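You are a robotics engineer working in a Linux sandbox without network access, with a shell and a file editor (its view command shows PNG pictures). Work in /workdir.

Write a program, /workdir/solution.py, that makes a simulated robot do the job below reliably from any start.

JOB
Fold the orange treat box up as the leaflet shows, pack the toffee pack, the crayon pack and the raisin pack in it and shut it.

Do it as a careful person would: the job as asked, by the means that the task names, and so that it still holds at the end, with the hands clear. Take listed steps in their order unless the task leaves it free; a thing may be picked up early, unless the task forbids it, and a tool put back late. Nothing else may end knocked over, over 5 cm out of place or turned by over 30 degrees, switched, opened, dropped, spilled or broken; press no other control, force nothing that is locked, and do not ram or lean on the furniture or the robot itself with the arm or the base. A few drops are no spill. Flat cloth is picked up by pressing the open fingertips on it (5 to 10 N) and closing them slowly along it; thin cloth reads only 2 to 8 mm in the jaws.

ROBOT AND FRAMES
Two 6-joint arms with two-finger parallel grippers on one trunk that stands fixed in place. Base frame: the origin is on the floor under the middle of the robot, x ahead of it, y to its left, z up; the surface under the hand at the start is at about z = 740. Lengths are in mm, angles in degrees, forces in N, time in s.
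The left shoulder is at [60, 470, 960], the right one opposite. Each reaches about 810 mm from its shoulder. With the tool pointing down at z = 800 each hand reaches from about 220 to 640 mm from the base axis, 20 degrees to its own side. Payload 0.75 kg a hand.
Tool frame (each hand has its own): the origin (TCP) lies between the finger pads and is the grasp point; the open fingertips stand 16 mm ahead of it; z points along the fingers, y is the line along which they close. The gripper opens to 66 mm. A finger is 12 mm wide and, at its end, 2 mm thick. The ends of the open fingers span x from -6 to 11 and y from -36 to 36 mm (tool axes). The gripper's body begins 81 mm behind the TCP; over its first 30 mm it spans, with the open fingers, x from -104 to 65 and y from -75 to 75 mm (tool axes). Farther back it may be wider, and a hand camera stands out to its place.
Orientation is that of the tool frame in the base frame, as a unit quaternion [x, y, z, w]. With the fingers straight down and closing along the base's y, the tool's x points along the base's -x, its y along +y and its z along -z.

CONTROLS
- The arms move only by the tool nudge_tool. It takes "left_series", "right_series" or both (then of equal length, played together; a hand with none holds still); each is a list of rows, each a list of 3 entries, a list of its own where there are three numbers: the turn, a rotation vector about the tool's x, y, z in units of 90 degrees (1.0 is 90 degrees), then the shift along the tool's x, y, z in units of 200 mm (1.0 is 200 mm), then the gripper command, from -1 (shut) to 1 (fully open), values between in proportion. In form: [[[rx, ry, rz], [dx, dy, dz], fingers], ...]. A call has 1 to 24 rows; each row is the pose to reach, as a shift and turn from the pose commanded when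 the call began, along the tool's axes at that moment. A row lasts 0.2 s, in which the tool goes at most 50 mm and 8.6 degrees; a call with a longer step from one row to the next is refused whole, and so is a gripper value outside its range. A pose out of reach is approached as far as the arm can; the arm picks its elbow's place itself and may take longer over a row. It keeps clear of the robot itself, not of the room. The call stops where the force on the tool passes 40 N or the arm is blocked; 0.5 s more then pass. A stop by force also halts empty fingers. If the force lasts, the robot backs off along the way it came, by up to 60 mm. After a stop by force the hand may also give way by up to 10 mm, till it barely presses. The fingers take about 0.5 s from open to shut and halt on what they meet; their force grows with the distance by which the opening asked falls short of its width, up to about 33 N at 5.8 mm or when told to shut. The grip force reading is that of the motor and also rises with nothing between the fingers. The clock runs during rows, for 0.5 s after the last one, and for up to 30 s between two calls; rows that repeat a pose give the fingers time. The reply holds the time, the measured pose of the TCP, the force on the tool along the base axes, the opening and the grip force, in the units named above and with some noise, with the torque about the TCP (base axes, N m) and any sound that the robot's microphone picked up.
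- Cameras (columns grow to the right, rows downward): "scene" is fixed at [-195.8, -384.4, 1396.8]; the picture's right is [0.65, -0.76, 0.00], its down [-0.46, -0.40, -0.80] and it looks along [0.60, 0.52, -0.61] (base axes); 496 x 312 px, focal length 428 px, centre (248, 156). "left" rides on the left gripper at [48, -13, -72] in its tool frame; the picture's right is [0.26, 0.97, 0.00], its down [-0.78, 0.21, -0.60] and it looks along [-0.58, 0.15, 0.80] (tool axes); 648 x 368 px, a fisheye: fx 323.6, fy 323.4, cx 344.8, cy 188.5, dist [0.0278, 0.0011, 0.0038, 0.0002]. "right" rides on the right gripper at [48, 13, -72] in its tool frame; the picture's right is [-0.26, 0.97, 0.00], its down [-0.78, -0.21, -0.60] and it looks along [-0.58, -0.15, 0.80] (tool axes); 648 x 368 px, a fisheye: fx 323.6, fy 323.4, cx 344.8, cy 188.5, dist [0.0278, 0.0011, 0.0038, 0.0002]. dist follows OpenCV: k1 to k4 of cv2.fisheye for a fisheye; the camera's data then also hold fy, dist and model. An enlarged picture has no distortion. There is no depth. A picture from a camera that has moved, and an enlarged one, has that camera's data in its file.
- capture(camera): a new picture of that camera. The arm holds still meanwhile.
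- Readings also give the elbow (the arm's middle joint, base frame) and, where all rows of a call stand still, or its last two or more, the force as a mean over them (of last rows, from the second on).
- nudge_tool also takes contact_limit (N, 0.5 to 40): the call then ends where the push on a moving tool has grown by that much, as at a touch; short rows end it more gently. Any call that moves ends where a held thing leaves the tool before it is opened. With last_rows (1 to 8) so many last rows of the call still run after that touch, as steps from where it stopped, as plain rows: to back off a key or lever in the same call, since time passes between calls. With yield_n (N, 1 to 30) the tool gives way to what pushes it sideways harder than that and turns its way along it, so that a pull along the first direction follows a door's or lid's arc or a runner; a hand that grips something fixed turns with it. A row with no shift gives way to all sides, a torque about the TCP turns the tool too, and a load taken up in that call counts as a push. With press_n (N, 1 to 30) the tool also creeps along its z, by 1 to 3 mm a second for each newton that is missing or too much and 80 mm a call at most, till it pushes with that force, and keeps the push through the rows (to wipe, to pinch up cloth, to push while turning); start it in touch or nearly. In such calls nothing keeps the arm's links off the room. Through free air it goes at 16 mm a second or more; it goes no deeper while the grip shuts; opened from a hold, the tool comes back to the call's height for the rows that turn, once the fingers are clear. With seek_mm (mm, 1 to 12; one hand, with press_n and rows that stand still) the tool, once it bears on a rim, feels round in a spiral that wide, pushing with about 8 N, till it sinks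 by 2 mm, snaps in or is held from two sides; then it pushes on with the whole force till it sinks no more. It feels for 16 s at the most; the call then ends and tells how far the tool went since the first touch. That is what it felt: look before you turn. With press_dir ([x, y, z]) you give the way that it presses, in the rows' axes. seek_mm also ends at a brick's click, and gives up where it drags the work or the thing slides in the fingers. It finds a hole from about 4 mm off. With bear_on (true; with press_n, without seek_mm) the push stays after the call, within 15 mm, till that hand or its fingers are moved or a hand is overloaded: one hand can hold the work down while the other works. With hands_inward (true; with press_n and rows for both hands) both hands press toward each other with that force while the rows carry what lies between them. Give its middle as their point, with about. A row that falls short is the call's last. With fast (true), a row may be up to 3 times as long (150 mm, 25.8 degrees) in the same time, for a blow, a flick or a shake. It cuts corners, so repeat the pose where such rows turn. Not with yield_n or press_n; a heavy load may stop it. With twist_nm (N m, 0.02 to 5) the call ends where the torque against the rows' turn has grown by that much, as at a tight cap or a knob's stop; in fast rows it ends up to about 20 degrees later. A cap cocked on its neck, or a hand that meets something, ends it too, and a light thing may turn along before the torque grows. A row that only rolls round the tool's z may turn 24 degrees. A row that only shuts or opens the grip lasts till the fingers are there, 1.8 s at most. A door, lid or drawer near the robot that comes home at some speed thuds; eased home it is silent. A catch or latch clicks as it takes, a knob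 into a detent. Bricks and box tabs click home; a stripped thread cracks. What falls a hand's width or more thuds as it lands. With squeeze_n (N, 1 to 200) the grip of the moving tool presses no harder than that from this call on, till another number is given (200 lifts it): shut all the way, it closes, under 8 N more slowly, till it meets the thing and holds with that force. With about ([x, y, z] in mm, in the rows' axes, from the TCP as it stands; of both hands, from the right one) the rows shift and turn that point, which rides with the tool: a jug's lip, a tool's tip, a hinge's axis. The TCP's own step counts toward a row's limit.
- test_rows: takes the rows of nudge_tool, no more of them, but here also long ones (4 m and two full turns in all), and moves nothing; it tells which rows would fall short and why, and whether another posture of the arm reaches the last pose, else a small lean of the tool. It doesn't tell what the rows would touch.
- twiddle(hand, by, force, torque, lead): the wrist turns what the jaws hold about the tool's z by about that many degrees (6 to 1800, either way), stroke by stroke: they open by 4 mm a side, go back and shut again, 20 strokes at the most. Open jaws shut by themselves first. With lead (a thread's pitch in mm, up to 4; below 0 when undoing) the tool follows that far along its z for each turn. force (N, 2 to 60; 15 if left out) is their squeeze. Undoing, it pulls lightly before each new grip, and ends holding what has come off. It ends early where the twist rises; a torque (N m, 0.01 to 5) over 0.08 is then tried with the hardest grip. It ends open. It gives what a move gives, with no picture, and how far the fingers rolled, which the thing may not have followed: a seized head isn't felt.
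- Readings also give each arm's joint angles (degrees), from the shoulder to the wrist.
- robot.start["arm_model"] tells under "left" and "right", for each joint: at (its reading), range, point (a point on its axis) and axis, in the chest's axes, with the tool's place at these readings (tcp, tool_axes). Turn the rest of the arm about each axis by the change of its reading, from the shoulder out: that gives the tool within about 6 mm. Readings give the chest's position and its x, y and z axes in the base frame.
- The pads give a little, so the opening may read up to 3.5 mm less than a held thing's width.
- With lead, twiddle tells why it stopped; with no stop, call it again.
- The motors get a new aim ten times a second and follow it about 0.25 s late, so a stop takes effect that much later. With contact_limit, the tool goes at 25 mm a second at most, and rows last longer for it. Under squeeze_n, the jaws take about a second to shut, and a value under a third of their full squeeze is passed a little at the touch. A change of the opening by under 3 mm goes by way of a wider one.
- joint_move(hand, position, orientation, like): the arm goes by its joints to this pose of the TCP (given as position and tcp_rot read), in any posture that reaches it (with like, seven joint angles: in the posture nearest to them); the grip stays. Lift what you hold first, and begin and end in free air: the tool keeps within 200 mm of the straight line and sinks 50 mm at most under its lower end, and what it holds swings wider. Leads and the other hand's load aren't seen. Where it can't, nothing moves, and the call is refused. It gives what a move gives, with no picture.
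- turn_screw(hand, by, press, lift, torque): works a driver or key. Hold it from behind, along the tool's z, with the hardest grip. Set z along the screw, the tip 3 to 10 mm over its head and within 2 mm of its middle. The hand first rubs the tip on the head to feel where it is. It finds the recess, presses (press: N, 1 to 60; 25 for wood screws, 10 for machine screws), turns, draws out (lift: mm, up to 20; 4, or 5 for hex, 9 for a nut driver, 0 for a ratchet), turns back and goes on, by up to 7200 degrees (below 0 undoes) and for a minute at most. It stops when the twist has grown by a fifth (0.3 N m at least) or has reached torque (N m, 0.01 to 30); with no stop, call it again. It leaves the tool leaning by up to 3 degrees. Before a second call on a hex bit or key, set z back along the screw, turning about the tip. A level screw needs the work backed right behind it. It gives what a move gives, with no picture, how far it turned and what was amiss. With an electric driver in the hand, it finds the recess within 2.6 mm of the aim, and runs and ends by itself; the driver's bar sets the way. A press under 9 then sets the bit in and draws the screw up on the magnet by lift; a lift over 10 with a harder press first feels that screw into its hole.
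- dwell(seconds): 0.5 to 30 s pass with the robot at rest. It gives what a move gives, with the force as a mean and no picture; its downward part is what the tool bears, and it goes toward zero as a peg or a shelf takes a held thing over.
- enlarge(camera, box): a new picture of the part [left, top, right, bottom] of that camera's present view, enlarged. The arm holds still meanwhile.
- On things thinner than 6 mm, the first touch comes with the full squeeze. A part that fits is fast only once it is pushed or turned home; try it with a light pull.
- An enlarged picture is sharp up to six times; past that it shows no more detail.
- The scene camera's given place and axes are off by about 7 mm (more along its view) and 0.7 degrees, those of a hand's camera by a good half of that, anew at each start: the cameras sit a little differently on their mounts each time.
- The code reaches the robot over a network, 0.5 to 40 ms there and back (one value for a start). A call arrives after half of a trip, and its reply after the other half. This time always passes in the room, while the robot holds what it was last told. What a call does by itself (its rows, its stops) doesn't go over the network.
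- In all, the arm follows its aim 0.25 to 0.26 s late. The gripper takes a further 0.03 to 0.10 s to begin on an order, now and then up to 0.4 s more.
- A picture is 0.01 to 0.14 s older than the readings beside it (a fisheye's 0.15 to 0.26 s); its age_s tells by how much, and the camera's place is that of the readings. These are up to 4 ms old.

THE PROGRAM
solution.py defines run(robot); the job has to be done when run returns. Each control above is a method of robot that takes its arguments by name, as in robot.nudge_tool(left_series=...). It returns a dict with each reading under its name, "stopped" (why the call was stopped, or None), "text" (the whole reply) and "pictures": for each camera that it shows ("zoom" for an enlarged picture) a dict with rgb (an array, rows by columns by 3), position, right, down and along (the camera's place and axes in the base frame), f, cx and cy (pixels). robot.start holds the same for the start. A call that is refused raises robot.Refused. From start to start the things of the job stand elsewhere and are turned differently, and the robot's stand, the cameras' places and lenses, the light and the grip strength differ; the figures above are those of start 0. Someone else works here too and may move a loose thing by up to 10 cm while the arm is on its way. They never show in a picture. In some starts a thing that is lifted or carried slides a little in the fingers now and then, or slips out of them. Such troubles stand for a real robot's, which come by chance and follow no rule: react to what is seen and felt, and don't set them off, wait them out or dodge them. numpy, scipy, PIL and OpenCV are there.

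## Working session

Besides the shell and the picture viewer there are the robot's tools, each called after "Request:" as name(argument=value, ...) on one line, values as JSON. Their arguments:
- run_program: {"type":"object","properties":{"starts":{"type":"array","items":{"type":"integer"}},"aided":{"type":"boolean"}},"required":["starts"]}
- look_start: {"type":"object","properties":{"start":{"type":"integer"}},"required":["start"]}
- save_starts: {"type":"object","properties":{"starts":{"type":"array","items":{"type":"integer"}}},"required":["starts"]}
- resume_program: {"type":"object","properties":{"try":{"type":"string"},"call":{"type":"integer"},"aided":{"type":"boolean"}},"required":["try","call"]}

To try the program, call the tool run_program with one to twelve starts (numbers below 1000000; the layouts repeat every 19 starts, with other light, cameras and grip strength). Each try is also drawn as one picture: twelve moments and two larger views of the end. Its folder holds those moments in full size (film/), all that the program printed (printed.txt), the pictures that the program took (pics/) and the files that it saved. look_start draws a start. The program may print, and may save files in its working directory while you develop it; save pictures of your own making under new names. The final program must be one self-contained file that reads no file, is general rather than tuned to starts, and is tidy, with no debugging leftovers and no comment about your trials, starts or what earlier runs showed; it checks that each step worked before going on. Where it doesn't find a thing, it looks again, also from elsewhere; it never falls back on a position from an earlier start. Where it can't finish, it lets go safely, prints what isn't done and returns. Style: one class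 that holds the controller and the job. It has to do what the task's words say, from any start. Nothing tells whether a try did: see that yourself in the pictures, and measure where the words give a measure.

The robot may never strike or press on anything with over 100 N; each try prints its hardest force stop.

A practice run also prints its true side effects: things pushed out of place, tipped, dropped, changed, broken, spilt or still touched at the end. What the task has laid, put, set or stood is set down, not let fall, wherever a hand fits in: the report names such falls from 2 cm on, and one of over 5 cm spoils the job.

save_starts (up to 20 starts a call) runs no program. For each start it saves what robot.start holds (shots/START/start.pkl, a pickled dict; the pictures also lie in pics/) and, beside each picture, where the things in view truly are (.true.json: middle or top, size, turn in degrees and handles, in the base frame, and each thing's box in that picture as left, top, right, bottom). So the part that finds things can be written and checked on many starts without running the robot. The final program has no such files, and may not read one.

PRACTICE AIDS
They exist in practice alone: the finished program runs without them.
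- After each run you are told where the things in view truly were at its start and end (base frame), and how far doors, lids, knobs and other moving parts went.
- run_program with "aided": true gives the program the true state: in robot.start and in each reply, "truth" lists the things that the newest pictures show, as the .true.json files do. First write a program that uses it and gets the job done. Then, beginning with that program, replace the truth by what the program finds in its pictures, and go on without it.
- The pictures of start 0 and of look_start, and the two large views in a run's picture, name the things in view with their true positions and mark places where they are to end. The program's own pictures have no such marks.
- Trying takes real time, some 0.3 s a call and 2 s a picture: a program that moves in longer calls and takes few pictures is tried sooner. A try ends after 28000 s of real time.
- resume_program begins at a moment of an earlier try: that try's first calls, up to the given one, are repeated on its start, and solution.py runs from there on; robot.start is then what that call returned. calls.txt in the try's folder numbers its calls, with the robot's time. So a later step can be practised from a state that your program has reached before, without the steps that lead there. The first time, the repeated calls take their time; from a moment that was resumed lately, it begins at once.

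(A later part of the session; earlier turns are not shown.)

```bash
cd /workdir && cat src/c_see.py; cat dev.py; cat ex/res.py ex/full2.py; cat b ma lg
```

```text
def sampled(outline, spacing):
    """Points along a closed outline, its corners among them."""
    return np.concatenate([a + (b - a) * np.linspace(0, 1, 1 + int(np.linalg.norm(b - a) / spacing), endpoint=False)[:, None]
                           for a, b in zip(outline, np.roll(outline, -1, 0))])


RIMS = {name: [np.insert(sampled(panel.outline, 6.0), 2, z, axis=1) for z in (0.0, CARD)] for name, panel in PANELS.items()}


def box_faces(angles):
    """The outlines of both faces of every panel, in the box's frame."""
    places = folded(angles)
    return [rim @ places[name][0].T + places[name][1] for name, rims in RIMS.items() for rim in rims]


def box_points(angles):
    """Points all over the box's panels, in the box's frame."""
    places = folded(angles)
    return np.concatenate([(rims[0][::2] * share + rims[0].mean(0) * (1 - share)) @ places[name][0].T + places[name][1]
                           for name, rims in RIMS.items() for share in (1.0, 0.6)])


def block_faces(size):
    """The outlines of the faces of a block of this size that stands on the origin."""
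    square = np.array([[-1, -1], [1, -1], [1, 1], [-1, 1]])
    return [sampled(np.insert(square, axis, side, axis=1) * np.array(size) / 2 + UP * size[2] / 2, 4.0)
            for axis in range(3) for side in (-1, 1)]


def placed(faces, x, y, degrees, z=TABLE):
    frame = turn(UP, degrees)
    return [face @ frame.T + (x, y, z) for face in faces]


def pack_points(pack):
    return np.concatenate(placed(block_faces(pack.size), *pack.values))[::3]


def make_view(picture, place, axes):
    """A picture with its lens, its camera's pose and what each pixel's colour says."""
    rgb = cv2.GaussianBlur(picture["rgb"].astype(np.float32), (0, 0), 0.7)
    total, bright = rgb.sum(2) + 1, rgb.max(2)
    warm, red = (rgb[..., 0] - rgb[..., 2]) / total, (rgb[..., 0] - rgb[..., 1]) / total
    pale = (np.abs(warm) < 0.1) & (bright > 0.6 * np.percentile(bright, 97))
    cloth = [np.median(v[pale]) for v in (warm, red, bright)] if pale.sum() > 200 else (0.0, 0.0, 180.0)
    return SimpleNamespace(
        place=place, axes=axes, warm=warm - cloth[0], red=red - cloth[1], bright=bright / cloth[2], rgb=rgb,
        focal=np.array([picture["f"], picture["fy"]]), centre=np.array([picture["cx"], picture["cy"]]) - 0.5,
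        bend=np.r_[picture["dist"][::-1], 1.0])


def project(view, points):
    """Columns and rows at which a hand's camera shows points of the base frame."""
    x, y, z = ((points - view.place) @ view.axes).T
    radius = np.hypot(x, y) + 1e-9
    angle = np.minimum(np.arctan2(radius, z), 1.7)
    return np.stack([x, y], -1) * (angle * np.polyval(view.bend, angle ** 2) / radius)[..., None] * view.focal + view.centre


def card_evidence(view):
    """1 where a pixel shows orange card, -1 where it shows the tablecloth, 0 where it shows something else."""
    hue = np.abs(view.red - 0.63 * view.warm) < 0.035 + 0.1 * np.abs(view.warm)
    sure = hue & (view.warm > 0.2) & (view.bright > 0.75)
    level = np.clip(np.median(view.warm[sure]), 0.25, 0.5) if sure.sum() > 200 else 0.4
    evidence = np.clip(2 * view.warm / level - 1, -1, 1)
    return evidence * (hue & (view.bright > np.interp(evidence, (0.5, 1), (0.45, 0.3))))


def covered(shape, loops):
    """The pixels inside any of these outlines."""
    mask = np.zeros(shape, np.uint8)
    for loop in loops:
        cv2.fillPoly(mask, [np.round(loop * 16).astype(np.int32)], 1, shift=4)
    return mask


def pixel_loops(view, faces):
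    return np.split(project(view, np.concatenate(faces)), np.cumsum([len(face) for face in faces[:-1]]))


def climb(sights, model, guess, spread, sizes):
    """Coarse search for the values at which a model covers most of its colour and least of the cloth."""
    small = [(view, cv2.resize(evidence, None, fx=0.5, fy=0.5, interpolation=cv2.INTER_AREA)) for view, evidence in sights]

    def score(values):
        faces = model(values)
        return sum(evidence[covered(evidence.shape, [loop / 2 - 0.25 for loop in pixel_loops(view, faces)]) > 0].sum()
                   for view, evidence in small) - 8 * np.sum(((values - guess) / spread) ** 2)

    values = np.array(guess, float)
    best = score(values)
    for size in sizes:
        for _ in range(8):
            before = best
            for step in np.r_[np.diag(spread * size), -np.diag(spread * size)]:
                tried = score(values + step)
                if tried > best:
                    values, best = values + step, tried
            if best == before:
                break
    return values


def match_outline(evidence, loops, reach):
    """Pairs the points of a drawn shape's silhouette with the nearest edges of the picture across them."""
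    mask = cv2.morphologyEx(covered(evidence.shape, loops), cv2.MORPH_CLOSE, np.ones((5, 5), np.uint8))
    points = np.concatenate(loops)
    along = np.concatenate([np.roll(loop, -1, 0) - np.roll(loop, 1, 0) for loop in loops])
    normals = unit(along[:, ::-1] * (1, -1) + 1e-9)

    def read(image, places, beyond):
        return ndimage.map_coordinates(image, np.moveaxis(places[..., ::-1], -1, 0), order=1, cval=beyond)

    ahead, behind = (read(mask.astype(np.float32), points + side * 1.8 * normals, 1.0) < 0.5 for side in (1, -1))
    chosen = np.flatnonzero(ahead != behind)
    normals = normals[chosen] * np.where(ahead[chosen], 1, -1)[:, None]
    steps = np.arange(-reach - 2.5, reach + 3.1, 0.5)
    lines = read(evidence, points[chosen, None] + normals[:, None] * steps[:, None], 0.0)
    inner, before, after, outer = lines[:, :-11], lines[:, 5:-6], lines[:, 6:-5], lines[:, 11:]
    offsets = np.where((inner > 0.3) & (before > 0) & (after <= 0) & (outer < -0.3),
                       steps[5:-6] + 0.5 * before / np.maximum(before - after, 1e-6), np.inf)
    offsets = offsets[np.arange(len(chosen)), np.abs(offsets).argmin(1)] if len(chosen) else np.zeros(0)
    found = np.isfinite(offsets)
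    plain = np.abs(lines[:, [len(steps) // 2 - 6, len(steps) // 2 + 6]]).min(1) > 0.3
    targets = points[chosen[found]] + normals[found] * offsets[found, None]
    return chosen[found], normals[found], targets, int((plain | found).sum())


def fit_outline(evidences, draw, guess, spread, start, reaches):
    """Fits values so that the silhouettes that draw(values) gives lie on the edges in the pictures."""
    values, prior = np.array(start, float), np.diag(1 / spread ** 2)
    for reach in reaches:
        matches = [match_outline(evidence, loops, reach) for evidence, loops in zip(evidences, draw(values))]

        def misses(tried):
            return np.concatenate([((np.concatenate(loops)[chosen] - targets) * normals).sum(1)
                                   for loops, (chosen, normals, targets, _) in zip(draw(tried), matches)])

        miss = misses(values)
        slopes = np.array([misses(values + step) - miss for step in np.eye(len(values)) * 0.05]).T / 0.05
        change = np.zeros(len(values))
        for _ in range(5):
            weights = 0.25 / (1 + ((miss + slopes @ change) / (reach / 3)) ** 2) ** 2
            knowledge = slopes.T @ (slopes * weights[:, None]) + prior
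            change = -np.linalg.solve(knowledge, slopes.T @ (weights * miss) + prior @ (values - guess))
        values = values + change
    good = int((np.abs(miss + slopes @ change) < 2).sum())
    return SimpleNamespace(values=values, doubt=np.linalg.inv(knowledge), good=good,
                           share=good / max(1, sum(match[3] for match in matches)))


def moved_view(view, change):
    """The view from a camera shifted (mm) and turned (degrees) in the base frame."""
    return SimpleNamespace(**{**vars(view), "place": view.place + change[:3],
                              "axes": rot(np.radians(change[3:])) @ view.axes})


def locate_camera(view, blank):
    """The camera's pose in the frame of the flat blank, from a rough pose (x, y, turn) of the blank."""
    evidence, flat = card_evidence(view), box_faces({})
    blank = climb([(view, evidence)], lambda values: placed(flat, *values), blank, np.array([60.0, 60.0, 24.0]),
                  (0.5, 0.25, 0.12, 0.05))
    faces = placed(flat, *blank)
    fit = fit_outline([evidence], lambda change: [pixel_loops(moved_view(view, change), faces)], np.zeros(6),
                      np.array([30.0, 30.0, 20.0, 5.0, 5.0, 5.0]), np.zeros(6), (30, 24, 18, 12, 8, 5, 3, 3))
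    seen, back = moved_view(view, fit.values), turn(UP, -blank[2])
    both = np.kron(np.eye(2), back)
    fit.place, fit.axes = back @ (seen.place - (*blank[:2], TABLE)), back @ seen.axes
    fit.doubt, fit.blank = both @ fit.doubt @ both.T, blank
    return fit


def finger_faces(side):
    """The outlines of the four faces of an open finger's end, in tool axes."""
    rings = [np.array([[x0, side * y0, z], [x1, side * y0, z], [x1, side * y1, z], [x0, side * y1, z]])
             for z, x0, x1, y0, y1 in FINGER]
    return [sampled(np.array([rings[0][k - 1], rings[0][k], rings[1][k], rings[1][k - 1]]), 0.8) for k in range(4)]


def locate_mount(arm, views):
    """How a camera sits off its mount, from where its pictures show the hand's own dark fingertips."""
    evidence = np.clip((0.62 - np.sort([view.bright for view in views], 0)[-2]) / 0.3, -1, 1)
    view = SimpleNamespace(**{**vars(views[0]), "place": arm.lens, "axes": arm.lens_axes})
    faces = finger_faces(1) + finger_faces(-1)
    return fit_outline([evidence], lambda change: [pixel_loops(moved_view(view, change), faces)], np.zeros(6),
                       np.array([4.0, 4.0, 4.0, 0.3, 0.3, 0.3]), np.zeros(6), (36, 24, 16, 10, 6, 3))


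def calibrate_arms(arms, sightings, mounts, blank):
    """Fits both arms' joint offsets and camera mounts and the blank's pose to the cameras' poses over the blank."""
    def whitener(doubt):
        return np.linalg.cholesky(np.linalg.inv(doubt)).T

    seen = [(hand, q, fit, whitener(fit.doubt / 3 + np.diag([1, 1, 1, 0.06, 0.06, 0.06]))) for hand, q, fit in sightings]
    held = {hand: whitener(fit.doubt + np.diag([0.1, 0.1, 0.1, 0, 0, 0])) for hand, fit in mounts.items()}

    def misses(values):
        own, back = dict(zip(HANDS, values[3:].reshape(2, 12))), turn(UP, -values[2])
        rows = []
        for hand, q, fit, weight in seen:
            place, axes = camera_pose(arms[hand], q + np.radians(own[hand][:6]), own[hand][6:])
            rows.append(weight @ np.r_[back @ (place - (*values[:2], TABLE)) - fit.place,
                                       np.degrees(rotvec(back @ axes @ fit.axes.T))])
        for hand in HANDS:
            rows += [own[hand][:6] / (3, 1.5, 1.5, 4, 2, 3), held[hand] @ (own[hand][6:] - mounts[hand].values)]
        return np.concatenate(rows)

    first = least_squares(misses, np.r_[blank, np.zeros(24)], max_nfev=8)
    best = least_squares(misses, first.x, loss="soft_l1", f_scale=2.0, max_nfev=12)
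    return best.x[:3], dict(zip(HANDS, best.x[3:].reshape(2, 12))), np.abs(best.fun[:6 * len(seen)]).reshape(-1, 6).max(1)


def table_edge(view):
    """The y of the table's right edge, or None where the picture does not show it."""
    xs, ys = np.meshgrid(np.arange(280.0, 560, 20), np.arange(-190.0, -320, -2), indexing="ij")
    pixels = project(view, np.stack([xs.ravel(), ys.ravel(), np.full(xs.size, TABLE)], -1))
    bright = ndimage.map_coordinates(view.bright, pixels.T[::-1], order=1).reshape(xs.shape)
    edges = [ys[0, np.flatnonzero(line > 0.62)[-1]] for line in bright if line.max() > 0.62]
    return np.percentile(edges, 75) if len(edges) > 4 else None


def pack_tint(view, name):
    """How strongly each pixel has a pack's colour: about 1 on the pack, 0 or less on cloth and card."""
    return (view.warm * PACKS[name].tint[0] + view.red * PACKS[name].tint[1]) * (view.warm * PACKS[name].warm > 0)


def ray_to_level(view, pixel, z):
    """The point at a height that a pixel shows."""
    flat = (pixel - view.centre) / view.focal
    angle = radius = np.linalg.norm(flat) + 1e-9
    for _ in range(5):
        angle = radius / np.polyval(view.bend, angle ** 2)
    way = view.axes @ np.r_[flat / radius * np.sin(angle), np.cos(angle)]
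    return view.place + way * (z - view.place[2]) / min(way[2], -1e-3)


def locate_pack(view, name, floor=TABLE):
    """Where a pack lies and how it is turned, or None where the picture does not show it."""
    tint = pack_tint(view, name)
    mask = ((tint > 0.4) & (view.bright > 0.3)).astype(np.uint8)
    mask = cv2.morphologyEx(cv2.morphologyEx(mask, cv2.MORPH_OPEN, np.ones((3, 3))), cv2.MORPH_CLOSE, np.ones((9, 9)))
    count, labels, stats, middles = cv2.connectedComponentsWithStats(mask)
    blobs = []
    for label in range(1, count):
        spot = ray_to_level(view, middles[label], floor + 14)
        area = stats[label, cv2.CC_STAT_AREA] * (np.linalg.norm(spot - view.place) / view.focal[0]) ** 2
        if 300 < area < 6000 and 190 < spot[0] < 630 and -260 < spot[1] < 300:
            blobs.append((area, label, spot))
    if not blobs:
        return None
    _, label, spot = max(blobs, key=lambda blob: blob[0])
    evidence = np.clip(2.4 * tint / np.median(tint[labels == label]) - 1, -1, 1)
    evidence *= view.bright > np.where(evidence > 0, 0.2, 0.42)
    filled = np.maximum(evidence, 2.0 * covered(mask.shape, [cv2.convexHull(np.argwhere(labels == label)[:, ::-1])[:, 0]]) - 1)
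    filled = np.where(cv2.erode((filled > 0.99).astype(np.uint8), np.ones((5, 5))) > 0, 1.0, evidence).astype(np.float32)
    wide, long, high = PACKS[name].size
    fits = []
    for size in ((long, wide, high), (long, high, wide)):
        faces = block_faces(size)
        for yaw in (-60, 0, 60):
            def model(values):
                return placed(faces, *values, floor)
            spread = np.array([30.0, 30.0, 90.0])
            rough = climb([(view, filled)], model, np.r_[spot[:2], yaw], spread, (0.2, 0.07))
            fit = fit_outline([filled], lambda values: [pixel_loops(view, model(values))], rough, spread, rough, (8, 4, 3))
            fit.size, fit.place, fit.yaw = size, np.r_[fit.values[:2], floor + size[2] / 2], (fit.values[2] + 90) % 180 - 90
            fits.append(fit)
            if fit.share > 0.85 and fit.good > 40 and size[2] == high:
                return fit
    best = max(fits, key=lambda fit: fit.share * fit.good * (1.3 if fit.size[2] == high else 1.0))
    return best if best.good > 15 else None


import pickle, os, copy, sys, time, builtins
_out=open('out.txt','w',buffering=1)
def print(*a,**k):
    if 'file' in k: return builtins.print(*a,**k)
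    builtins.print(*a,file=_out)
    if os.getcwd().startswith('/tmp/m') or str(a[0]).startswith(('Setback','Not done','The box','While')): builtins.print(*a)
np.set_printoptions(precision=1, suppress=True, linewidth=220)
TN={'front wall':'front','back wall':'back','lid':'lid','tuck flap':'tuck'}
for _s in HANDS: TN.update({_s+' '+a:_s+' '+b for a,b in (('front ear',)*2,('back ear',)*2,('outer wall','outer'),('wall top','top'),('inner wall','inner'),('lid wing','wing'))})
short=lambda n:''.join(w[0] for w in n.split()) if ' ' in n else n[0].upper()
class Spy:
    def __init__(s, robot): s.r=robot; s.wall={}; s.t0=time.time(); s.n=0; s.start=robot.start; s.Refused=robot.Refused; s.truth=[]; s.T={}; s.note(robot.start)
    def note(s,r):
        if r.get('truth'):
            s.truth=r['truth']
            for t in r['truth']: s.T[t['name']]=t
    def __getattr__(s,k):
        f=getattr(s.r,k)
        def g(**kw):
            s.n+=1; t0=time.time(); r=f(**kw); s.note(r); s.wall[k]=s.wall.get(k,0)+time.time()-t0
            odd=[l for l in r['text'].split('\n') if l and not l.startswith(('t:','left_','right_','chest','taken','left joints allow','right joints allow','truth'))]
            if odd and k!='enlarge': print('   !',s.n,' | '.join(odd)[:200])
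            return r
        return g
class Dev(BoxPacker):
    """Logs everything; with a state file, goes on from a marked step."""
    def __init__(s, robot, state=None):
        spy=Spy(robot); s.mock=type(robot).__name__=='Mock'; s.log=open('log.txt','w',buffering=1)
        if state:
            d=pickle.load(open(state,'rb')); spy.n=d.pop('n'); s.__dict__.update(d); s.robot=spy
            if s.mock: robot.sync(s)
        else: super().__init__(spy)
        if s.mock: robot.dev=s
    def mark(s,name):
        d={k:v for k,v in s.__dict__.items() if k not in('robot','mock','log')}; d['n']=s.robot.n; d['view']=None
        d['reply']={k:v for k,v in s.reply.items() if k!='pictures'}
        pickle.dump(d,open(name+'.pkl','wb')); print('MARK',name,'call',s.robot.n,'t',s.reply['t'],'wall %.0f'%(time.time()-s.robot.t0),{k[:3]:round(v) for k,v in s.robot.wall.items()},time.strftime('%H:%M:%S'))
    def attempt(s,what,step):
        s.mark(step.__name__); return super().attempt(what,step)
    def truth_angles(s):
        return {TN[t['name'][17:]]:t['now'] for t in s.robot.truth if t['name'][17:] in TN}
    def take_reply(s,r):
        super().take_reply(r)
    def follow(s,paths,**k):
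        f=sys._getframe(1); names=[]
        while f and len(names)<2:
            n=f.f_code.co_name
            if n not in('go','move','push','approach','follow'): names.append('%s:%d'%(n,f.f_lineno) if not names else n)
            f=f.f_back
        s.where='<'.join(names)
        try: super().follow(paths,**k)
        finally:
            o='%d t%.0f %s'%(s.robot.n,s.reply['t'],s.where)
            for h in paths:
                p=s.tip(h); o+=' %s%s e%s F%s w%.1f'%(h[0].upper(),p,p-s.to_box(s.pose(h,True)[0]),np.round(s.reply[h+'_wrist_force']).astype(int),s.reply[h+'_grip_width'])
            b=[t for t in s.robot.truth if t['name']=='orange treat box']
            if b and not s.mock: b=b[0]; o+=' box%s %.0f t%s'%(s.to_box(b['centre']).round(),b['yaw']+90-s.box_pose()[2],b['tilt'])
            if not s.mock: o+=' '+' '.join('%s=%.0f'%(short(n),a) for n,a in s.truth_angles().items() if abs(a)>2.5)
            print(re.sub(r'\s+',' ',o).replace('[ ','['),file=s.log)
    def snap(s,hand):
        v=super().snap(hand); s.n_pic=s.robot.n
        if not s.mock: pickle.dump(dict(hand=hand,place=v.place,axes=v.axes,q=s.arms[hand].read,truth=s.robot.truth,pose=s.box_pose(),angles=dict(s.angles)),open('v%03d.pkl'%s.robot.n,'wb'))
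        return v
    def fit_box(s,views,loose):
        f=super().fit_box(views,loose); sd=np.sqrt(np.diag(f.doubt)); T=s.truth_angles() if not s.mock else {}
        o='  look %d g%d %.2f at%s z%.1f sd%s'%(s.robot.n,f.good,f.share,f.values[:3],f.values[3]-TABLE,sd[:3])
        b=[t for t in s.robot.truth if t['name']=='orange treat box']
        if b and not s.mock: o+=' err%s'%(f.values[:3]-[*b[0]['centre'][:2],b[0]['yaw']+90])
        for n,a,d in zip(HINGES,f.values[4:],sd[4:]):
            if (n in loose and len(loose)<9) or abs(a-s.angles[n])>6 or abs(a-T.get(n,a))>6: o+=' %s=%.0f~%.0f'%(short(n),a,d)+('(%.0f)'%T[n] if n in T else '')
        print(re.sub(r'(?<=\S) +',' ',o).replace('[ ','['))
        if not s.mock: pickle.dump(dict(values=f.values,loose=loose),open('f%03d.pkl'%s.robot.n,'wb'))
        return f
_edge=table_edge
def table_edge(view):
    e=_edge(view); print('  edge',e); return e
_cal,_pack=calibrate_arms,locate_pack
def calibrate_arms(arms,sightings,mounts,blank):
    r=_cal(arms,sightings,mounts,blank); print('  cal',r[0],'miss',r[2],'good',[f.good for _,_,f in sightings])
    for h in HANDS: print('   ',h,r[1][h],'fingers',mounts[h].values[:3],mounts[h].good)
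    return r
def locate_pack(view,name,floor=TABLE):
    f=_pack(view,name,floor)
    if f: print('  pack',name,f.values,'g%d %.2f h%d'%(f.good,f.share,f.size[2]))
    return f
def resume(robot,state,first=None):
    c=Dev(robot,state); first=first or os.path.basename(state)[:-4]; all_steps=c.steps()
    k=[st.__name__ for _,st in all_steps].index(first); Dev.steps=lambda s:all_steps[k:]; c.do_job()
def auto(robot):
    import glob
    for f in sorted(glob.glob('/workdir/runs/*/[a-z]*.pkl'),reverse=True):
        if re.search(r'/[vf]\d+\.pkl',f) or int(f.split('/')[3][:3])<83: continue
        r=pickle.load(open(f,'rb'))['reply']
        if abs(r['t']-robot.start['t'])<2.5 and np.abs(np.r_[r['left_position'],r['right_position']]-np.r_[robot.start['left_position'],robot.start['right_position']]).max()<2.5: print('from',f); return f
    raise SystemExit('no mark')
TRIES=2
def run(robot):
    resume(robot,auto(robot))
TRIES=2
def run(robot):
    Dev(robot).do_job()
#!/bin/bash
cd /workdir; if [ -z "$1" ]; then cat src/*.py > solution.py; else cat src/[a-y]*.py dev.py $1 > solution.py; fi; python3 -m py_compile solution.py
#!/bin/bash
# mock over many starts, two at a time
cp /workdir/solution.py /tmp/sol.py
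printf '%s\n' "$@" | xargs -P2 -I{} bash -c 'M={} SOL=/tmp/sol.py python3 /workdir/mock.py {} > /tmp/mock{}.txt 2>&1'
for n in "$@"; do echo "== $n $(grep -c put_aside: /tmp/m$n/log.txt) $(grep 'mock ok' /tmp/mock$n.txt)"; grep -E '#|Setback|Not done|Error|While' /tmp/mock$n.txt | cut -c1-150; done
#!/bin/bash
# lg [RUN] [pattern]: compact log
R=${1:-$(/workdir/last)}; [ -d "$R" ] || R=/workdir/runs/$R
grep -E "${2:-.}" $R/log.txt | grep -v settle | sed -E 's/^([0-9]+) t[0-9]+ ([a-z_]+):([0-9]+)[<a-z_]*/\1 \2/; s/\.[0-9]([] ])/\1/g; s/\.([] ])/\1/g; s/ t0 / /; s/ [lr][fb]e=(89|90)//g' | cut -c1-${W:-170}
```

```bash
cd /workdir && ./b ex/res.py && ls runs | tail -8; nproc; free -g | head -2
```

```text
081_start13
082_start13
083_start13
083_start15
083_start5
083_start8
084_start13
085_start13
2
               total        used        free      shared  buff/cache   available
Mem:               3           0           3           0           0           3
```

Request:
resume_program(try="083_start13", call=202, aided=true)

```text
start 13: the program ran to its end; ended at 598 s after 100 calls; force stops 1, the hardest at 48 N; side effects: none; picture: runs/086_start13/film.png
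truly, at the start (base frame, mm): orange treat box middle [300.0, 144.0, 741.0], turned -116.0 degrees; toffee pack middle [253.0, -137.0, 749.0], turned -102.0 degrees; orange treat box inside top [303.0, 143.0, 743.0], turned -116.0 degrees; crayon pack middle [499.0, -55.0, 748.0], turned -62.0 degrees; raisin pack middle [516.0, -132.0, 749.0], turned -66.0 degrees; orange treat box left back ear middle [412.0, 203.0, 741.0], turned to 0.0 degrees (shut 90.0, open 0.0); orange treat box back wall middle [368.0, 111.0, 741.0], turned to -0.0 degrees (shut 90.0, open 0.0); orange treat box right lid wing middle [396.0, -3.0, 741.0], turned to 0.0 degrees (shut 90.0, open 0.0); orange treat box left outer wall middle [347.0, 241.0, 741.0], turned to -0.0 degrees (shut 90.0, open 0.0); orange treat box left lid wing middle [475.0, 158.0, 741.0], turned to 0.0 degrees (shut 90.0, open 0.0); orange treat box left wall top middle [360.0, 266.0, 741.0], turned to -0.0 degrees (shut 90.0, open 0.0); orange treat box lid middle [435.0, 78.0, 741.0], turned to -0.0 degrees (shut 90.0, open 0.0); orange treat box left inner wall middle [371.0, 291.0, 741.0], turned to 0.0 degrees (shut 90.0, open 0.0); orange treat box right back ear middle [322.0, 20.0, 741.0], turned to 0.0 degrees (shut 90.0, open 0.0); orange treat box left front ear middle [278.0, 269.0, 741.0], turned to -0.0 degrees (shut 90.0, open 0.0); orange treat box front wall middle [232.0, 178.0, 741.0], turned to 0.0 degrees (shut 90.0, open 0.0)
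truly, at the end (base frame, mm): orange treat box middle [364.0, 122.0, 741.0], turned -90.0 degrees; toffee pack middle [297.0, -178.0, 749.0], turned -90.0 degrees; orange treat box inside top [368.0, 122.0, 743.0], turned -90.0 degrees; crayon pack middle [388.0, -177.0, 748.0], turned -90.0 degrees; raisin pack middle [516.0, -132.0, 749.0], turned -66.0 degrees; orange treat box left lid wing middle [426.0, 211.0, 841.0], turned to 0.1 degrees (shut 90.0, open 0.0); orange treat box tuck flap middle [432.0, 122.0, 910.0], turned to -0.0 degrees (shut 90.0, open 0.0); orange treat box left front ear middle [331.0, 210.0, 767.0], turned to 70.4 degrees (shut 90.0, open 0.0); orange treat box left inner wall middle [365.0, 285.0, 743.0], turned to 0.4 degrees (shut 90.0, open 0.0); orange treat box left back ear middle [397.0, 206.0, 767.0], turned to 80.3 degrees (shut 90.0, open 0.0); orange treat box left wall top middle [365.0, 258.0, 742.0], turned to 1.0 degrees (shut 90.0, open 0.0); handle tip middle [309.0, 392.0, 746.0], turned 0.0 degrees; orange treat box lid middle [425.0, 122.0, 840.0], turned to 1.0 degrees (shut 90.0, open 0.0); orange treat box left outer wall middle [365.0, 230.0, 742.0], turned to 0.9 degrees (shut 90.0, open 0.0); handle tip middle [309.0, 440.0, 746.0], turned 0.0 degrees; tipped twine middle [420.0, 416.0, 742.0]
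truly, parts that move: orange treat box left back ear turns from 90 (shut) to 0 (open) degrees: 0 at the start, 0 to 80.4 on the way, 80.3 at the end; orange treat box back wall turns from 90 (shut) to 0 (open) degrees: -0 at the start, -0 to 86.5 on the way, 83.9 at the end; orange treat box right lid wing turns from 90 (shut) to 0 (open) degrees: 0 at the start, 0 to 4.8 on the way, 1.4 at the end; orange treat box left outer wall turns from 90 (shut) to 0 (open) degrees: -0 at the start, -0 to 2.4 on the way, 0.9 at the end; orange treat box left lid wing turns from 90 (shut) to 0 (open) degrees: 0 at the start, 0 to 0.1 on the way, 0.1 at the end; orange treat box left wall top turns from 90 (shut) to 0 (open) degrees: -0 at the start, -0 to 1.2 on the way, 1 at the end; orange treat box lid turns from 90 (shut) to 0 (open) degrees: -0 at the start, -1 to 6.2 on the way, 1 at the end; orange treat box left inner wall turns from 90 (shut) to 0 (open) degrees: 0 at the start, 0 to 0.5 on the way, 0.4 at the end
Setback while folding the side walls: the right wall's tab does not click.
Setback while folding the side walls: a move was cut short: stopped in row 3 (right hand): the force on the tool passed its limit at 48 N (the readings are from after the stop); the commanded pose is now the measured one.
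Not done: folding the side walls, packing, folding the wings, folding the tuck flap, shutting the lid.
```

```bash
cd /workdir && cat runs/086_start13/out.txt | cut -c1-220; W=200 ./lg 086_start13 'raise_side|roll_side|hold_front' | head -60
```

```text
from /workdir/runs/083_start13/fold_sides.pkl
MARK fold_sides call 202 t 397.7 wall 0 {} 04:45:04
  look 218 g196 1.00 at[356.3 113.1 -2.1] z0.6 sd[0.4 0.6 0.2] err[1.3 3.1 -0.1] F=80~1(80) B=85~1(84) lfe=82~3(70)
  look 232 g217 0.96 at[357.1 117.3 -0.8] z0.6 sd[0.4 0.5 0.2] err[1.1 3.3 0.2] lfe=82~3(70) ro=45~1 rt=25~4 ri=14~4(6)
Setback while folding the side walls: the right wall's tab does not click.
  look 260 g199 0.93 at[356.5 113.7 -0.4] z-0.0 sd[0.5 0.6 0.2] err[1.5 0.7 0.6] lfe=82~23(70) rt=49~8 ri=45~11
  look 270 g219 0.96 at[354. 118.8 -1.8] z0.5 sd[0.4 0.6 0.1] err[1. 3.8 0.2] lfe=82~3(70) ri=45~3(65)
  look 283 g196 0.98 at[353.5 123.5 -3.3] z0.4 sd[0.4 0.6 0.2] err[0.5 3.5 -0.3] F=82~1(82) B=85~1(85) lfe=82~3(70) ri=45~3(65)
   ! 294 stops so far: 1, the hardest at 48 N | stopped in row 3 (right hand): the force on the tool passed its limit at 48 N (the readings are from after the stop); the commanded pose is now the measured one
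Setback while folding the side walls: a move was cut short: stopped in row 3 (right hand): the force on the tool passed its limit at 48 N (the readings are from after the stop); the commanded pose is now the measured one
   ! 295 stops so far: 1, the hardest at 48 N
   ! 296 stops so far: 1, the hardest at 48 N
   ! 297 stops so far: 1, the hardest at 48 N
   ! 298 stops so far: 1, the hardest at 48 N
   ! 299 stops so far: 1, the hardest at 48 N
   ! 300 stops so far: 1, the hardest at 48 N
   ! 301 stops so far: 1, the hardest at 48 N
   ! 302 stops so far: 1, the hardest at 48 N
Not done: folding the side walls, packing, folding the wings, folding the tuck flap, shutting the lid.
209 travel L[-64 73 109] e[-0 1 0] F[3 -1 -2] w30 box[-2 -2 1] 0 lfe=70 F=78 lbe=80 B=86 rfe=77
210 hold_front L[-59 43 69] e[0 1 0] F[-2 2 1] w30 box[-2 -2 1] 0 lfe=70 F=78 lbe=80 B=86 rfe=77
214 hold_front L[-55 21 34] e[-0 -0 0] F[-2 1 2] w30 box[-2 -2 1] 0 F=78 lfe=70 lbe=80 B=86 rfe=77 rbe=80
215 grip L[-54 21 33] e[0 -0 -0] F[-1 1 2] w2 box[-0 -1 1] 0 F=84 lfe=70 lbe=80 B=84 rfe=77 rbe=80
216 hold_front L[-57 28 33] e[-2 6 -0] F[3 -4 11] w2 box[-2 3 1] -2 F=80 lfe=70 lbe=80 B=84 rfe=77 rbe=80
219 travel R[-0 -176 58] e[-0 -0 0] F[1 0 2] w49 box[-1 -3 1] 0 F=80 lfe=70 lbe=80 rbe=80 rfe=77 B=84
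220 raise_side R[-0 -177 16] e[-0 -1 0] F[0 1 1] w49 box[-1 -2 1] 0 F=80 lfe=70 rbe=80 rfe=77 lbe=80 B=84
222 raise_side R[-0 -177 9] e[-0 -1 0] F[-2 -2 7] w49 box[-1 -2 1] 0 F=80 lfe=70 rbe=80 rfe=77 lbe=80 B=84
223 raise_side R[2 -164 9] e[2 -7 0] F[-7 -16 10] w51 box[-1 -1 1] 0 F=80 lfe=70 rbe=80 rfe=77 lbe=80 B=84
224 raise_side R[1 -138 50] e[1 -3 -4] F[0 -4 -1] w50 box[-0 1 1] 1 ri=18 F=81 rt=21 lfe=70 ro=13 rbe=80 rfe=77 lbe=80 B=84
225 raise_side R[-1 -175 13] e[-1 0 1 ] F[-2 -3 2] w49 box[-0 1 1] 1 ri=5 F=81 rt=6 lfe=70 rfe=77 rbe=80 lbe=80 B=84
226 raise_side R[1 -161 8] e[1 -6 -3] F[-4 -11 3] w51 box[-0 1 1] 1 ri=3 rt=4 F=81 lfe=70 rbe=80 rfe=77 lbe=80 B=84
228 raise_side R[0 -57 92] e[0 -1 -2 ] F[-3 -6 1] w50 box[-0 1 0] 1 ri=12 F=81 rt=17 lfe=70 ro=80 rbe=87 rfe=87 lbe=80
229 raise_side R[2 -29 66] e[2 -0 7] F[-4 -11 8] w50 box[-0 2 0] 1 ri=14 F=80 rt=66 lfe=70 ro=91 rbe=95 rfe=95 B=81
230 raise_side R[-2 -126 129] e[-2 0 -3] F[3 6 0] w49 box[-0 2 1] 1 F=80 lfe=70 ri=6 rt=31 lbe=80 B=81 rfe=82 ro=47
233 travel R[-0 -188 108] e[-0 -0 -0] F[2 4 -1] w45 box[-1 -3 1] -0 F=80 lfe=70 ri=6 lbe=80 rt=31 B=81 rfe=82 ro=47
234 roll_side R[2 -189 53] e[2 -1 0] F[0 0 1] w45 box[-1 -3 1] -0 F=80 lfe=70 ri=6 rt=31 ro=47 lbe=80 rfe=82 rbe=80 B=81
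237 roll_side R[-0 -95 67] e[-0 -0 -2] F[-3 -7 1] w45 box[-1 -3 0] -0 rt=40 ri=7 F=80 ro=90 lfe=70 lbe=80 B=80
238 roll_side R[1 -82 51] e[1 -1 3] F[-2 -7 5] w45 box[-1 -3 0] -0 rt=64 ri=32 F=81 ro=91 lfe=70 lbe=80 B=81
239 roll_side R[-0 -77 37] e[-0 0 3 ] F[-2 -4 5] w41 box[-1 -3 1] -0 rt=67 ri=59 ro=90 F=81 lfe=70 B=81 lbe=80
240 roll_side R[-0 -76 26] e[-0 -0 1] F[-2 -4 4] w36 box[-1 -3 1] -0 rt=67 ri=78 ro=90 F=81 lfe=70 B=81 lbe=80
241 roll_side R[0 -73 12] e[0 1 1] F[0 -2 2] w30 box[-1 -3 1] -0 ri=79 ro=88 rt=76 F=81 lfe=70 B=81 lbe=80
242 roll_side R[1 -80 11] e[1 -0 -1] F[2 8 -3] w11 box[-0 -1 1] -0 ro=90 ri=108 rt=71 F=81 lfe=70 B=82 lbe=80
243 roll_side R[-2 -81 10] e[-2 -1 3] F[6 1 22] w12 box[-2 -3 0] -1 ro=90 ri=108 rt=71 F=81 lfe=70 B=82 lbe=80
244 roll_side R[-1 -80 9] e[-1 -0 -6 ] F[2 6 -4] w22 box[-2 -3 1] -1 ro=89 ri=104 rt=64 F=81 lfe=70 B=82 lbe=80
245 roll_side R[-1 -81 9] e[-1 -1 -2] F[0 9 0] w10 box[-1 -3 1] -1 t1 ro=90 ri=111 rt=68 F=81 lfe=70 B=82 lbe=80
246 roll_side R[-4 -81 7] e[-4 -2 0] F[3 2 20] w12 box[-2 -4 0] -1 ro=90 ri=107 rt=70 F=81 lfe=70 B=82 lbe=80
247 roll_side R[-2 -79 10] e[-2 0 -4] F[2 7 -3] w22 box[-2 -4 1] -1 ro=89 ri=104 rt=62 F=81 lfe=70 B=82 lbe=80
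248 roll_side R[-2 -82 10] e[-2 -2 -1] F[-3 1 -4] w10 box[-2 -4 1] -1 ro=90 ri=111 rt=68 F=81 lfe=70 B=82 lbe=80
249 roll_side R[-4 -82 8] e[-4 -2 2] F[1 -3 22] w12 box[-2 -4 0] -1 ro=90 ri=108 rt=69 F=81 lfe=70 B=82 lbe=80
250 roll_side R[-3 -80 7] e[-3 -1 -7] F[2 3 -3] w21 box[-2 -4 1] -1 ro=89 ri=106 rt=63 F=81 lfe=70 B=82 lbe=80
277 travel L[-63 71 111] e[0 -0 2] F[2 -1 -1] w30 box[-2 -1 1] -0 lfe=70 F=83 lbe=80 B=86 rfe=82
278 hold_front L[-58 41 69] e[0 -0 0] F[-1 2 1] w30 box[-2 -1 1] -0 lfe=70 F=83 lbe=80 B=86 rfe=82
279 hold_front L[-54 21 34] e[0 -0 0] F[-2 3 2] w30 box[-2 -1 1] -0 F=83 lfe=70 lbe=80 B=86 rfe=82 ri=65 rbe=82
280 grip L[-55 22 33] e[-0 0 -0] F[-1 -2 5] w2 box[-1 -1 0] -1 F=83 lfe=70 lbe=80 B=85 rfe=82 ri=65 ro=49
281 hold_front L[-56 25 33] e[-1 3 -0] F[-2 -4 13] w2 box[-1 1 1] -1 F=82 lfe=70 lbe=80 B=85 rfe=82 ri=65 ro=49
284 travel R[-0 -189 109] e[-0 -1 0] F[3 4 -2] w45 box[-0 -4 2] -1 F=82 lfe=70 lbe=80 rt=39 ri=65 B=85 rfe=82
285 roll_side R[1 -191 51] e[1 -3 -1] F[0 1 1] w45 box[-0 -4 2] -1 F=82 lfe=70 rt=39 ri=65 ro=49 lbe=80 B=85 rfe=82 rbe=81
288 roll_side R[-1 -95 67] e[-1 -0 -1] F[-2 -5 1] w45 box[-0 -4 2] -1 ri=65 F=82 rt=40 lfe=70 ro=51 rfe=82 rbe=82 lbe=80
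289 roll_side R[-0 -76 59 ] e[-0 4 10] F[-5 -9 12] w46 box[-0 -3 1] -1 ri=55 F=82 rt=62 rfe=101 ro=59 rbe=83 lfe=70 lbe=80
290 roll_side R[0 -70 59] e[0 8 24] F[-7 -11 21] w42 box[1 -2 1] -1 ri=35 F=82 rt=78 ro=66 rfe=116 rbe=96 lfe=70 lbe=80
291 roll_side R[0 -63 59] e[0 12 33] F[-8 -10 24] w36 box[1 -2 1] -1 ri=17 rt=88 F=82 ro=76 rfe=135 lfe=70 rbe=87 B=84
292 roll_side R[0 -53 58] e[0 21 47] F[-10 -12 29] w30 box[1 -1 1] 0 rt=90 F=83 ro=92 rfe=152 lfe=70 rbe=102 B=84
293 roll_side R[7 -62 54] e[7 17 42] F[-3 -2 33] w0 box[4 3 1] 2 rt=90 ri=3 F=83 ro=92 rbe=102 rfe=152 lfe=70 B=84
294 roll_side R[8 -61 58] e[0 0 0] F[0 -1 1] w0 box[5 2 2] 1 ri=34 rt=66 F=82 ro=84 rfe=98 rbe=88 lfe=70 B=84
```

View /workdir/runs/086_start13/film.png

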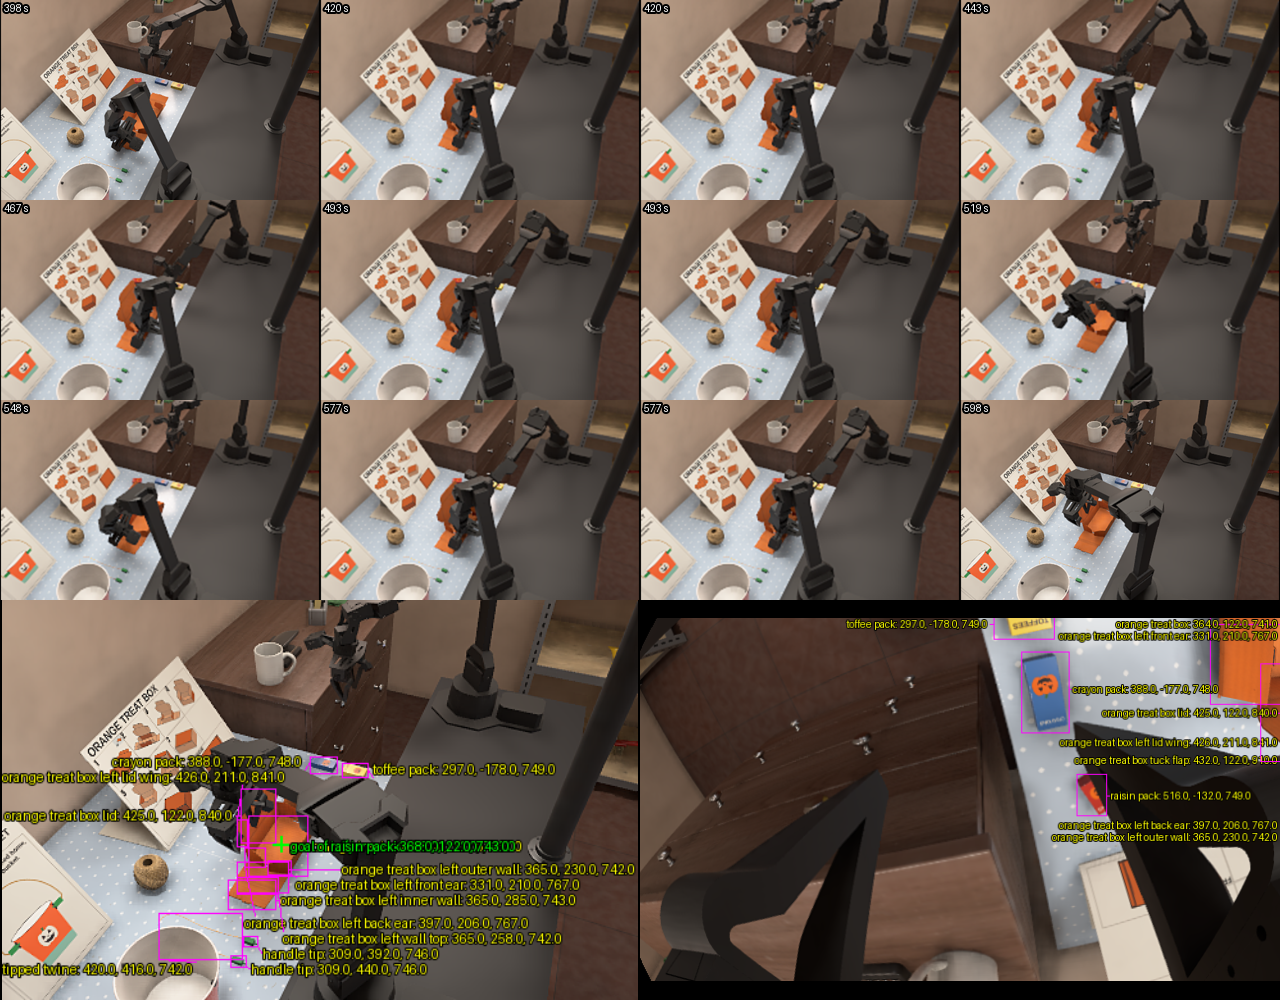

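```bash
cd /workdir && ls runs | grep -E '^0(49|5[0-3])'; for r in runs/050* runs/053*; do echo == $r; cut -c1-230 $r/printed.txt | tail -32; done
```

```text
049_start5
050_start5
051_start5
052_start5
053_start5
== runs/050_start5
   ! 149 heard: click
149 down 20 F[ 5  0 27] w9.3 R[  0.8 -78.2  22.7] e[ 0.8  1.8 10.7] box[1. 1. 1.] 0 t0 lfe=81 rfe=89 lbe=83 rbe=89 ro=90 rt=82 ri=99 B~84 F~84 LID~85
150 down 12 F[ 8  8 15] w9.6 R[ -8.1 -78.4   5. ] e[-8.1  1.6 -5. ] box[1. 1. 1.] 0 t0 F=84 lfe=81 rfe=89 lbe=83 rbe=89 ro=90 rt=82 ri=98 B~84
151 down 8 F[ 6  4 21] w9.3 R[ -8.2 -78.4   4.8] e[-8.2  1.6 -3.2] box[0. 1. 1.] 0 t0 F=84 lfe=81 rfe=89 lbe=83 rbe=89 ro=90 rt=82 ri=98 B~84
152 let go F[ 0  2 -2] w40.3 R[ -1.8 -83.8  14.1] e[-1.8 -3.8 -4.9] box[1. 2. 1.] 0 t0 F=83 lfe=81 rfe=89 lbe=83 rbe=89 ro=89 rt=81 ri=98 B~84
== runs/053_start5
166 over F[-2  4  4] w45.8 L[ 4.2 80.2 52.7] e[ 4.2 -0.4  4.1] box[-2. -2.  2.] -2 t0 lfe=90 rfe=89 lbe=91 lo=91 lt=59 li=36 ro=89 rt=88 ri=93 B~84 F~84 LID~85
167 roll F[-1  2  4] w42.6 L[ 3.1 72.9 39.4] e[ 3.1 -5.7  4.4] box[-2. -2.  1.] -2 t0 lfe=89 rfe=89 lbe=89 lo=86 lt=85 li=35 ro=89 rt=88 ri=93 B~84 F~84 LID~85
170 left alone F[-2  1  3] w42.2 L[ 2.6 71.9 39.1] e[ 2.6 -6.8  4.2] box[-5.  0.  1.] 1 t0 F=84 B=84 lfe=88 lbe=88 lo=85 lt=85 li=34 rt=87
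171 roll F[-2  2  4] w35.8 L[ 2.9 74.1 31.8] e[ 2.9 -2.9  3.2] box[-5.  5.  1.] 0 t0 F=84 B=84 lfe=89 lbe=89 lo=87 lt=90 li=42 rt=87
172 roll F[-1  2  3] w30.1 L[ 5.7 70.5 17.9] e[ 5.7 -4.5  4.3] box[-3.  0.  1.] 0 t0 F=84 B=84 lfe=89 lbe=89 lo=88 lt=91 li=61 rt=87
173 squeezed F[ 2 -2  1] w8.3 L[ 3.4 77.7 18.2] e[ 3.4 -2.3  4.6] box[-4. -3.  3.] 0 t1 F=84 B=84 lfe=90 lbe=90 lo=90 lt=71 li=109 ro=89 rt=87 LID~84
   ! 174 heard: click
174 down F[-1  6 27] w8.6 L[ 1.7 77.9 16.8] e[ 1.7 -2.1  9.2] box[-4. -3.  3.] 1 t1 F=84 B=84 lfe=89 lbe=89 lo=90 lt=81 li=100 ro=89 rt=87 LID~84
176 let go F[ 1 -1 -2] w30.4 L[ 2.  80.9 17.8] e[2.  0.9 1.2] box[-5.  0.  1.] 0 t0 F=84 B=84 lfe=89 lbe=89 lo=89 lt=81 li=98 ro=89 rt=87 LID~84
MARK rolled call 177 t 335.0
MARK tray call 178 t 336.6
```

```bash
cd /workdir && grep -n -A32 'def side(' dev_old.py; grep -n -A22 'def side2(' dev_old.py;  grep -n -A14 'def wallin2(' dev_old.py
```

```text
314:def side(c,sg,mk='',leave=None):
315-    h=HANDS[sg<0]; G=lambda *r,**k:c.go(**k,**{h:list(r)}); A0=attitude(0,30,0)
316-    def S(ya,z,w=0,tilt=0):
317-        lean=np.interp(tilt,(10,18),(30,0)); A=turn((1,0,0),-sg*tilt)@attitude(0,lean,0); return (np.array([0,sg*ya,z+5.2*np.sin(np.radians(lean))])+A[:,1]*np.sign(A[1,1])*sg*w/2,A,w)
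318-    c.travel(h,(0,sg*170,110),S(0,0,0,18)[1],0)
319-    G(S(200,50,0,18),S(200,8,0,18),step=20,exact=True); G(S(200,1,0,18),step=3,hold=1)
320-    G(S(192,1,0,18),S(182,1,0,18),step=3,hold=1); rep(c,'touch',h)
321-    def E(a,over,below,*k): a=np.radians(a); return S(85.2+107*np.cos(a)-over,1.5+107*np.sin(a)-below,*k)
322-    G(*[E(a,10+a/5,min(10,a*.9),0,18) for a in range(3,31,3)],step=12,hold=1); rep(c,'lift',h)
323-    G(S(205,45,0,18),S(203,5,0,18),step=12,hold=1); rep(c,'back',h)
324-    G(S(183,5,0,18),step=4,hold=1); rep(c,'touch',h)
325-    for lo,hi in ((12,30),(33,60),(63,87)):
326-        G(*[E(a,np.interp(a,(12,40,90),(9,12,4)),np.interp(a,(12,40,90),(16,17,24)),np.interp(a,(60,87),(0,46)),np.interp(a,(30,60,87),(18,15,10))) for a in range(lo,hi+1,3)],step=12,hold=1); rep(c,'lift %d'%hi,h)
327-    c.mark(mk+'up'); side2(c,sg,mk,leave)
328-def side2(c,sg,mk='',leave=None):
329-    h=HANDS[sg<0]; G=lambda *r,**k:c.go(**k,**{h:list(r)}); A0=attitude(0,30,0)
330-    def S(ya,z,w=0,tilt=0):
331-        lean=np.interp(tilt,(10,18),(30,0)); A=turn((1,0,0),-sg*tilt)@attitude(0,lean,0); return (np.array([0,sg*ya,z+5.2*np.sin(np.radians(lean))])+A[:,1]*np.sign(A[1,1])*sg*w/2,A,w)
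332-    G(S(72,72,46,10),S(62,60,46,10),S(58,50,46,10),step=6,hold=1); rep(c,'over',h)
333-    G(S(58,36,42,10),step=6,hold=1); rep(c,'roll',h)
334-    if leave: leave(); rep(c,'left alone',h)
335-    G(S(59,26,36),step=6,hold=1); rep(c,'roll',h)
336-    G(S(60,11,30),step=6,hold=1); rep(c,'roll',h)
337-    G((S(75,11,10)[0],None,0),step=20,hold=5); rep(c,'squeezed',h)
338-    c.options=dict(squeeze_n=20); c.arms[h].push=-15*UP*(not MOCK(c)); G((S(75,5,10)[0],None,0),step=3,hold=3); rep(c,'down',h); c.arms[h].push=0*UP
339-    G((S(75,14,10)[0],None,0),step=10); c.options=dict(squeeze_n=200); G((S(75,14,10)[0],None,30),step=20,hold=2); rep(c,'let go',h)
340-    G((S(75,90,10)[0],),step=15); c.mark(mk+'rolled')
341-def wingpose(sg,th,lam,up=1,psi=-6,l=62,u0=27,tilt=0,back=84):
342-    p=np.radians(psi); t=np.radians(th); L=np.radians(lam); b=np.radians(back)
343-    h=np.array([-np.sin(p),0,np.cos(p)]); n=np.array([-np.cos(p),0,-np.sin(p)]); Y=np.array([0,sg,0.])
344-    u=Y*np.cos(t)+n*np.sin(t); d=-(h*np.cos(L)+u*np.sin(L)); x=up*(h*np.sin(L)-u*np.cos(L))
345-    A=np.c_[x,np.cross(d,x),d]
346-    return np.array([51.5+49*np.cos(b),sg*72,1.5+49*np.sin(b)])+l*h+u0*u, turn(u,sg*tilt)@A
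328:def side2(c,sg,mk='',leave=None):
329-    h=HANDS[sg<0]; G=lambda *r,**k:c.go(**k,**{h:list(r)}); A0=attitude(0,30,0)
330-    def S(ya,z,w=0,tilt=0):
331-        lean=np.interp(tilt,(10,18),(30,0)); A=turn((1,0,0),-sg*tilt)@attitude(0,lean,0); return (np.array([0,sg*ya,z+5.2*np.sin(np.radians(lean))])+A[:,1]*np.sign(A[1,1])*sg*w/2,A,w)
332-    G(S(72,72,46,10),S(62,60,46,10),S(58,50,46,10),step=6,hold=1); rep(c,'over',h)
333-    G(S(58,36,42,10),step=6,hold=1); rep(c,'roll',h)
334-    if leave: leave(); rep(c,'left alone',h)
335-    G(S(59,26,36),step=6,hold=1); rep(c,'roll',h)
336-    G(S(60,11,30),step=6,hold=1); rep(c,'roll',h)
337-    G((S(75,11,10)[0],None,0),step=20,hold=5); rep(c,'squeezed',h)
338-    c.options=dict(squeeze_n=20); c.arms[h].push=-15*UP*(not MOCK(c)); G((S(75,5,10)[0],None,0),step=3,hold=3); rep(c,'down',h); c.arms[h].push=0*UP
339-    G((S(75,14,10)[0],None,0),step=10); c.options=dict(squeeze_n=200); G((S(75,14,10)[0],None,30),step=20,hold=2); rep(c,'let go',h)
340-    G((S(75,90,10)[0],),step=15); c.mark(mk+'rolled')
341-def wingpose(sg,th,lam,up=1,psi=-6,l=62,u0=27,tilt=0,back=84):
342-    p=np.radians(psi); t=np.radians(th); L=np.radians(lam); b=np.radians(back)
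343-    h=np.array([-np.sin(p),0,np.cos(p)]); n=np.array([-np.cos(p),0,-np.sin(p)]); Y=np.array([0,sg,0.])
344-    u=Y*np.cos(t)+n*np.sin(t); d=-(h*np.cos(L)+u*np.sin(L)); x=up*(h*np.sin(L)-u*np.cos(L))
345-    A=np.c_[x,np.cross(d,x),d]
346-    return np.array([51.5+49*np.cos(b),sg*72,1.5+49*np.sin(b)])+l*h+u0*u, turn(u,sg*tilt)@A
347-def tuckpose(sg,th,lam,up=-1,psi=-6,y=52,u0=22,back=84):
348-    p=np.radians(psi); t=np.radians(th); L=np.radians(lam); b=np.radians(back)
349-    h=np.array([-np.sin(p),0,np.cos(p)]); n=np.array([-np.cos(p),0,-np.sin(p)]); Y=np.array([0,sg,0.])
350-    u=h*np.cos(t)+n*np.sin(t); d=-(Y*np.cos(L)+u*np.sin(L)); x=up*(Y*np.sin(L)-u*np.cos(L))
210:def wallin2(c,e,sg,top=88):
211-    h=HANDS[sg<0]; G=lambda *r,**k:c.go(**k,**{h:list(r)})
212-    if e>0:
213-        c.travel(h,(80,sg*165,130),attitude(0,38,-sg*85),0); x=lambda a:51.5+95/np.tan(np.radians(a))+7.5
214-        G(((125,sg*150,100),),((125,sg*88,90),),step=25); G(((x(top),sg*88,95),),step=10,hold=1); rep(c,'wall in',h)
215-        G(((100,sg*100,95),),((100,sg*150,120),),step=20)
216-    else:
217-        c.travel(h,(-70,sg*110,110),attitude(0,20,-sg*70),0); x=lambda a:-(51.5+36/np.tan(np.radians(a))+7.5)
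218-        G(((-92,sg*70,70),),((-92,sg*62,36),),step=25); G(((x(top),sg*62,36),),step=8,hold=1); rep(c,'wall in',h)
219-        G(((-85,sg*62,40),),((-85,sg*90,110),),step=20)
220-    rep(c,'off',h)
221-def lift(c,sg):
222-    h=HANDS[sg<0]; G=lambda *r,**k:c.go(**k,**{h:list(r)}); A=attitude(0,30,0); w=60
223-    def B(y,z): return (np.array([0,sg*(y-w/2),z]),A,w)
224-    c.travel(h,(0,sg*150,110),A,w)
```

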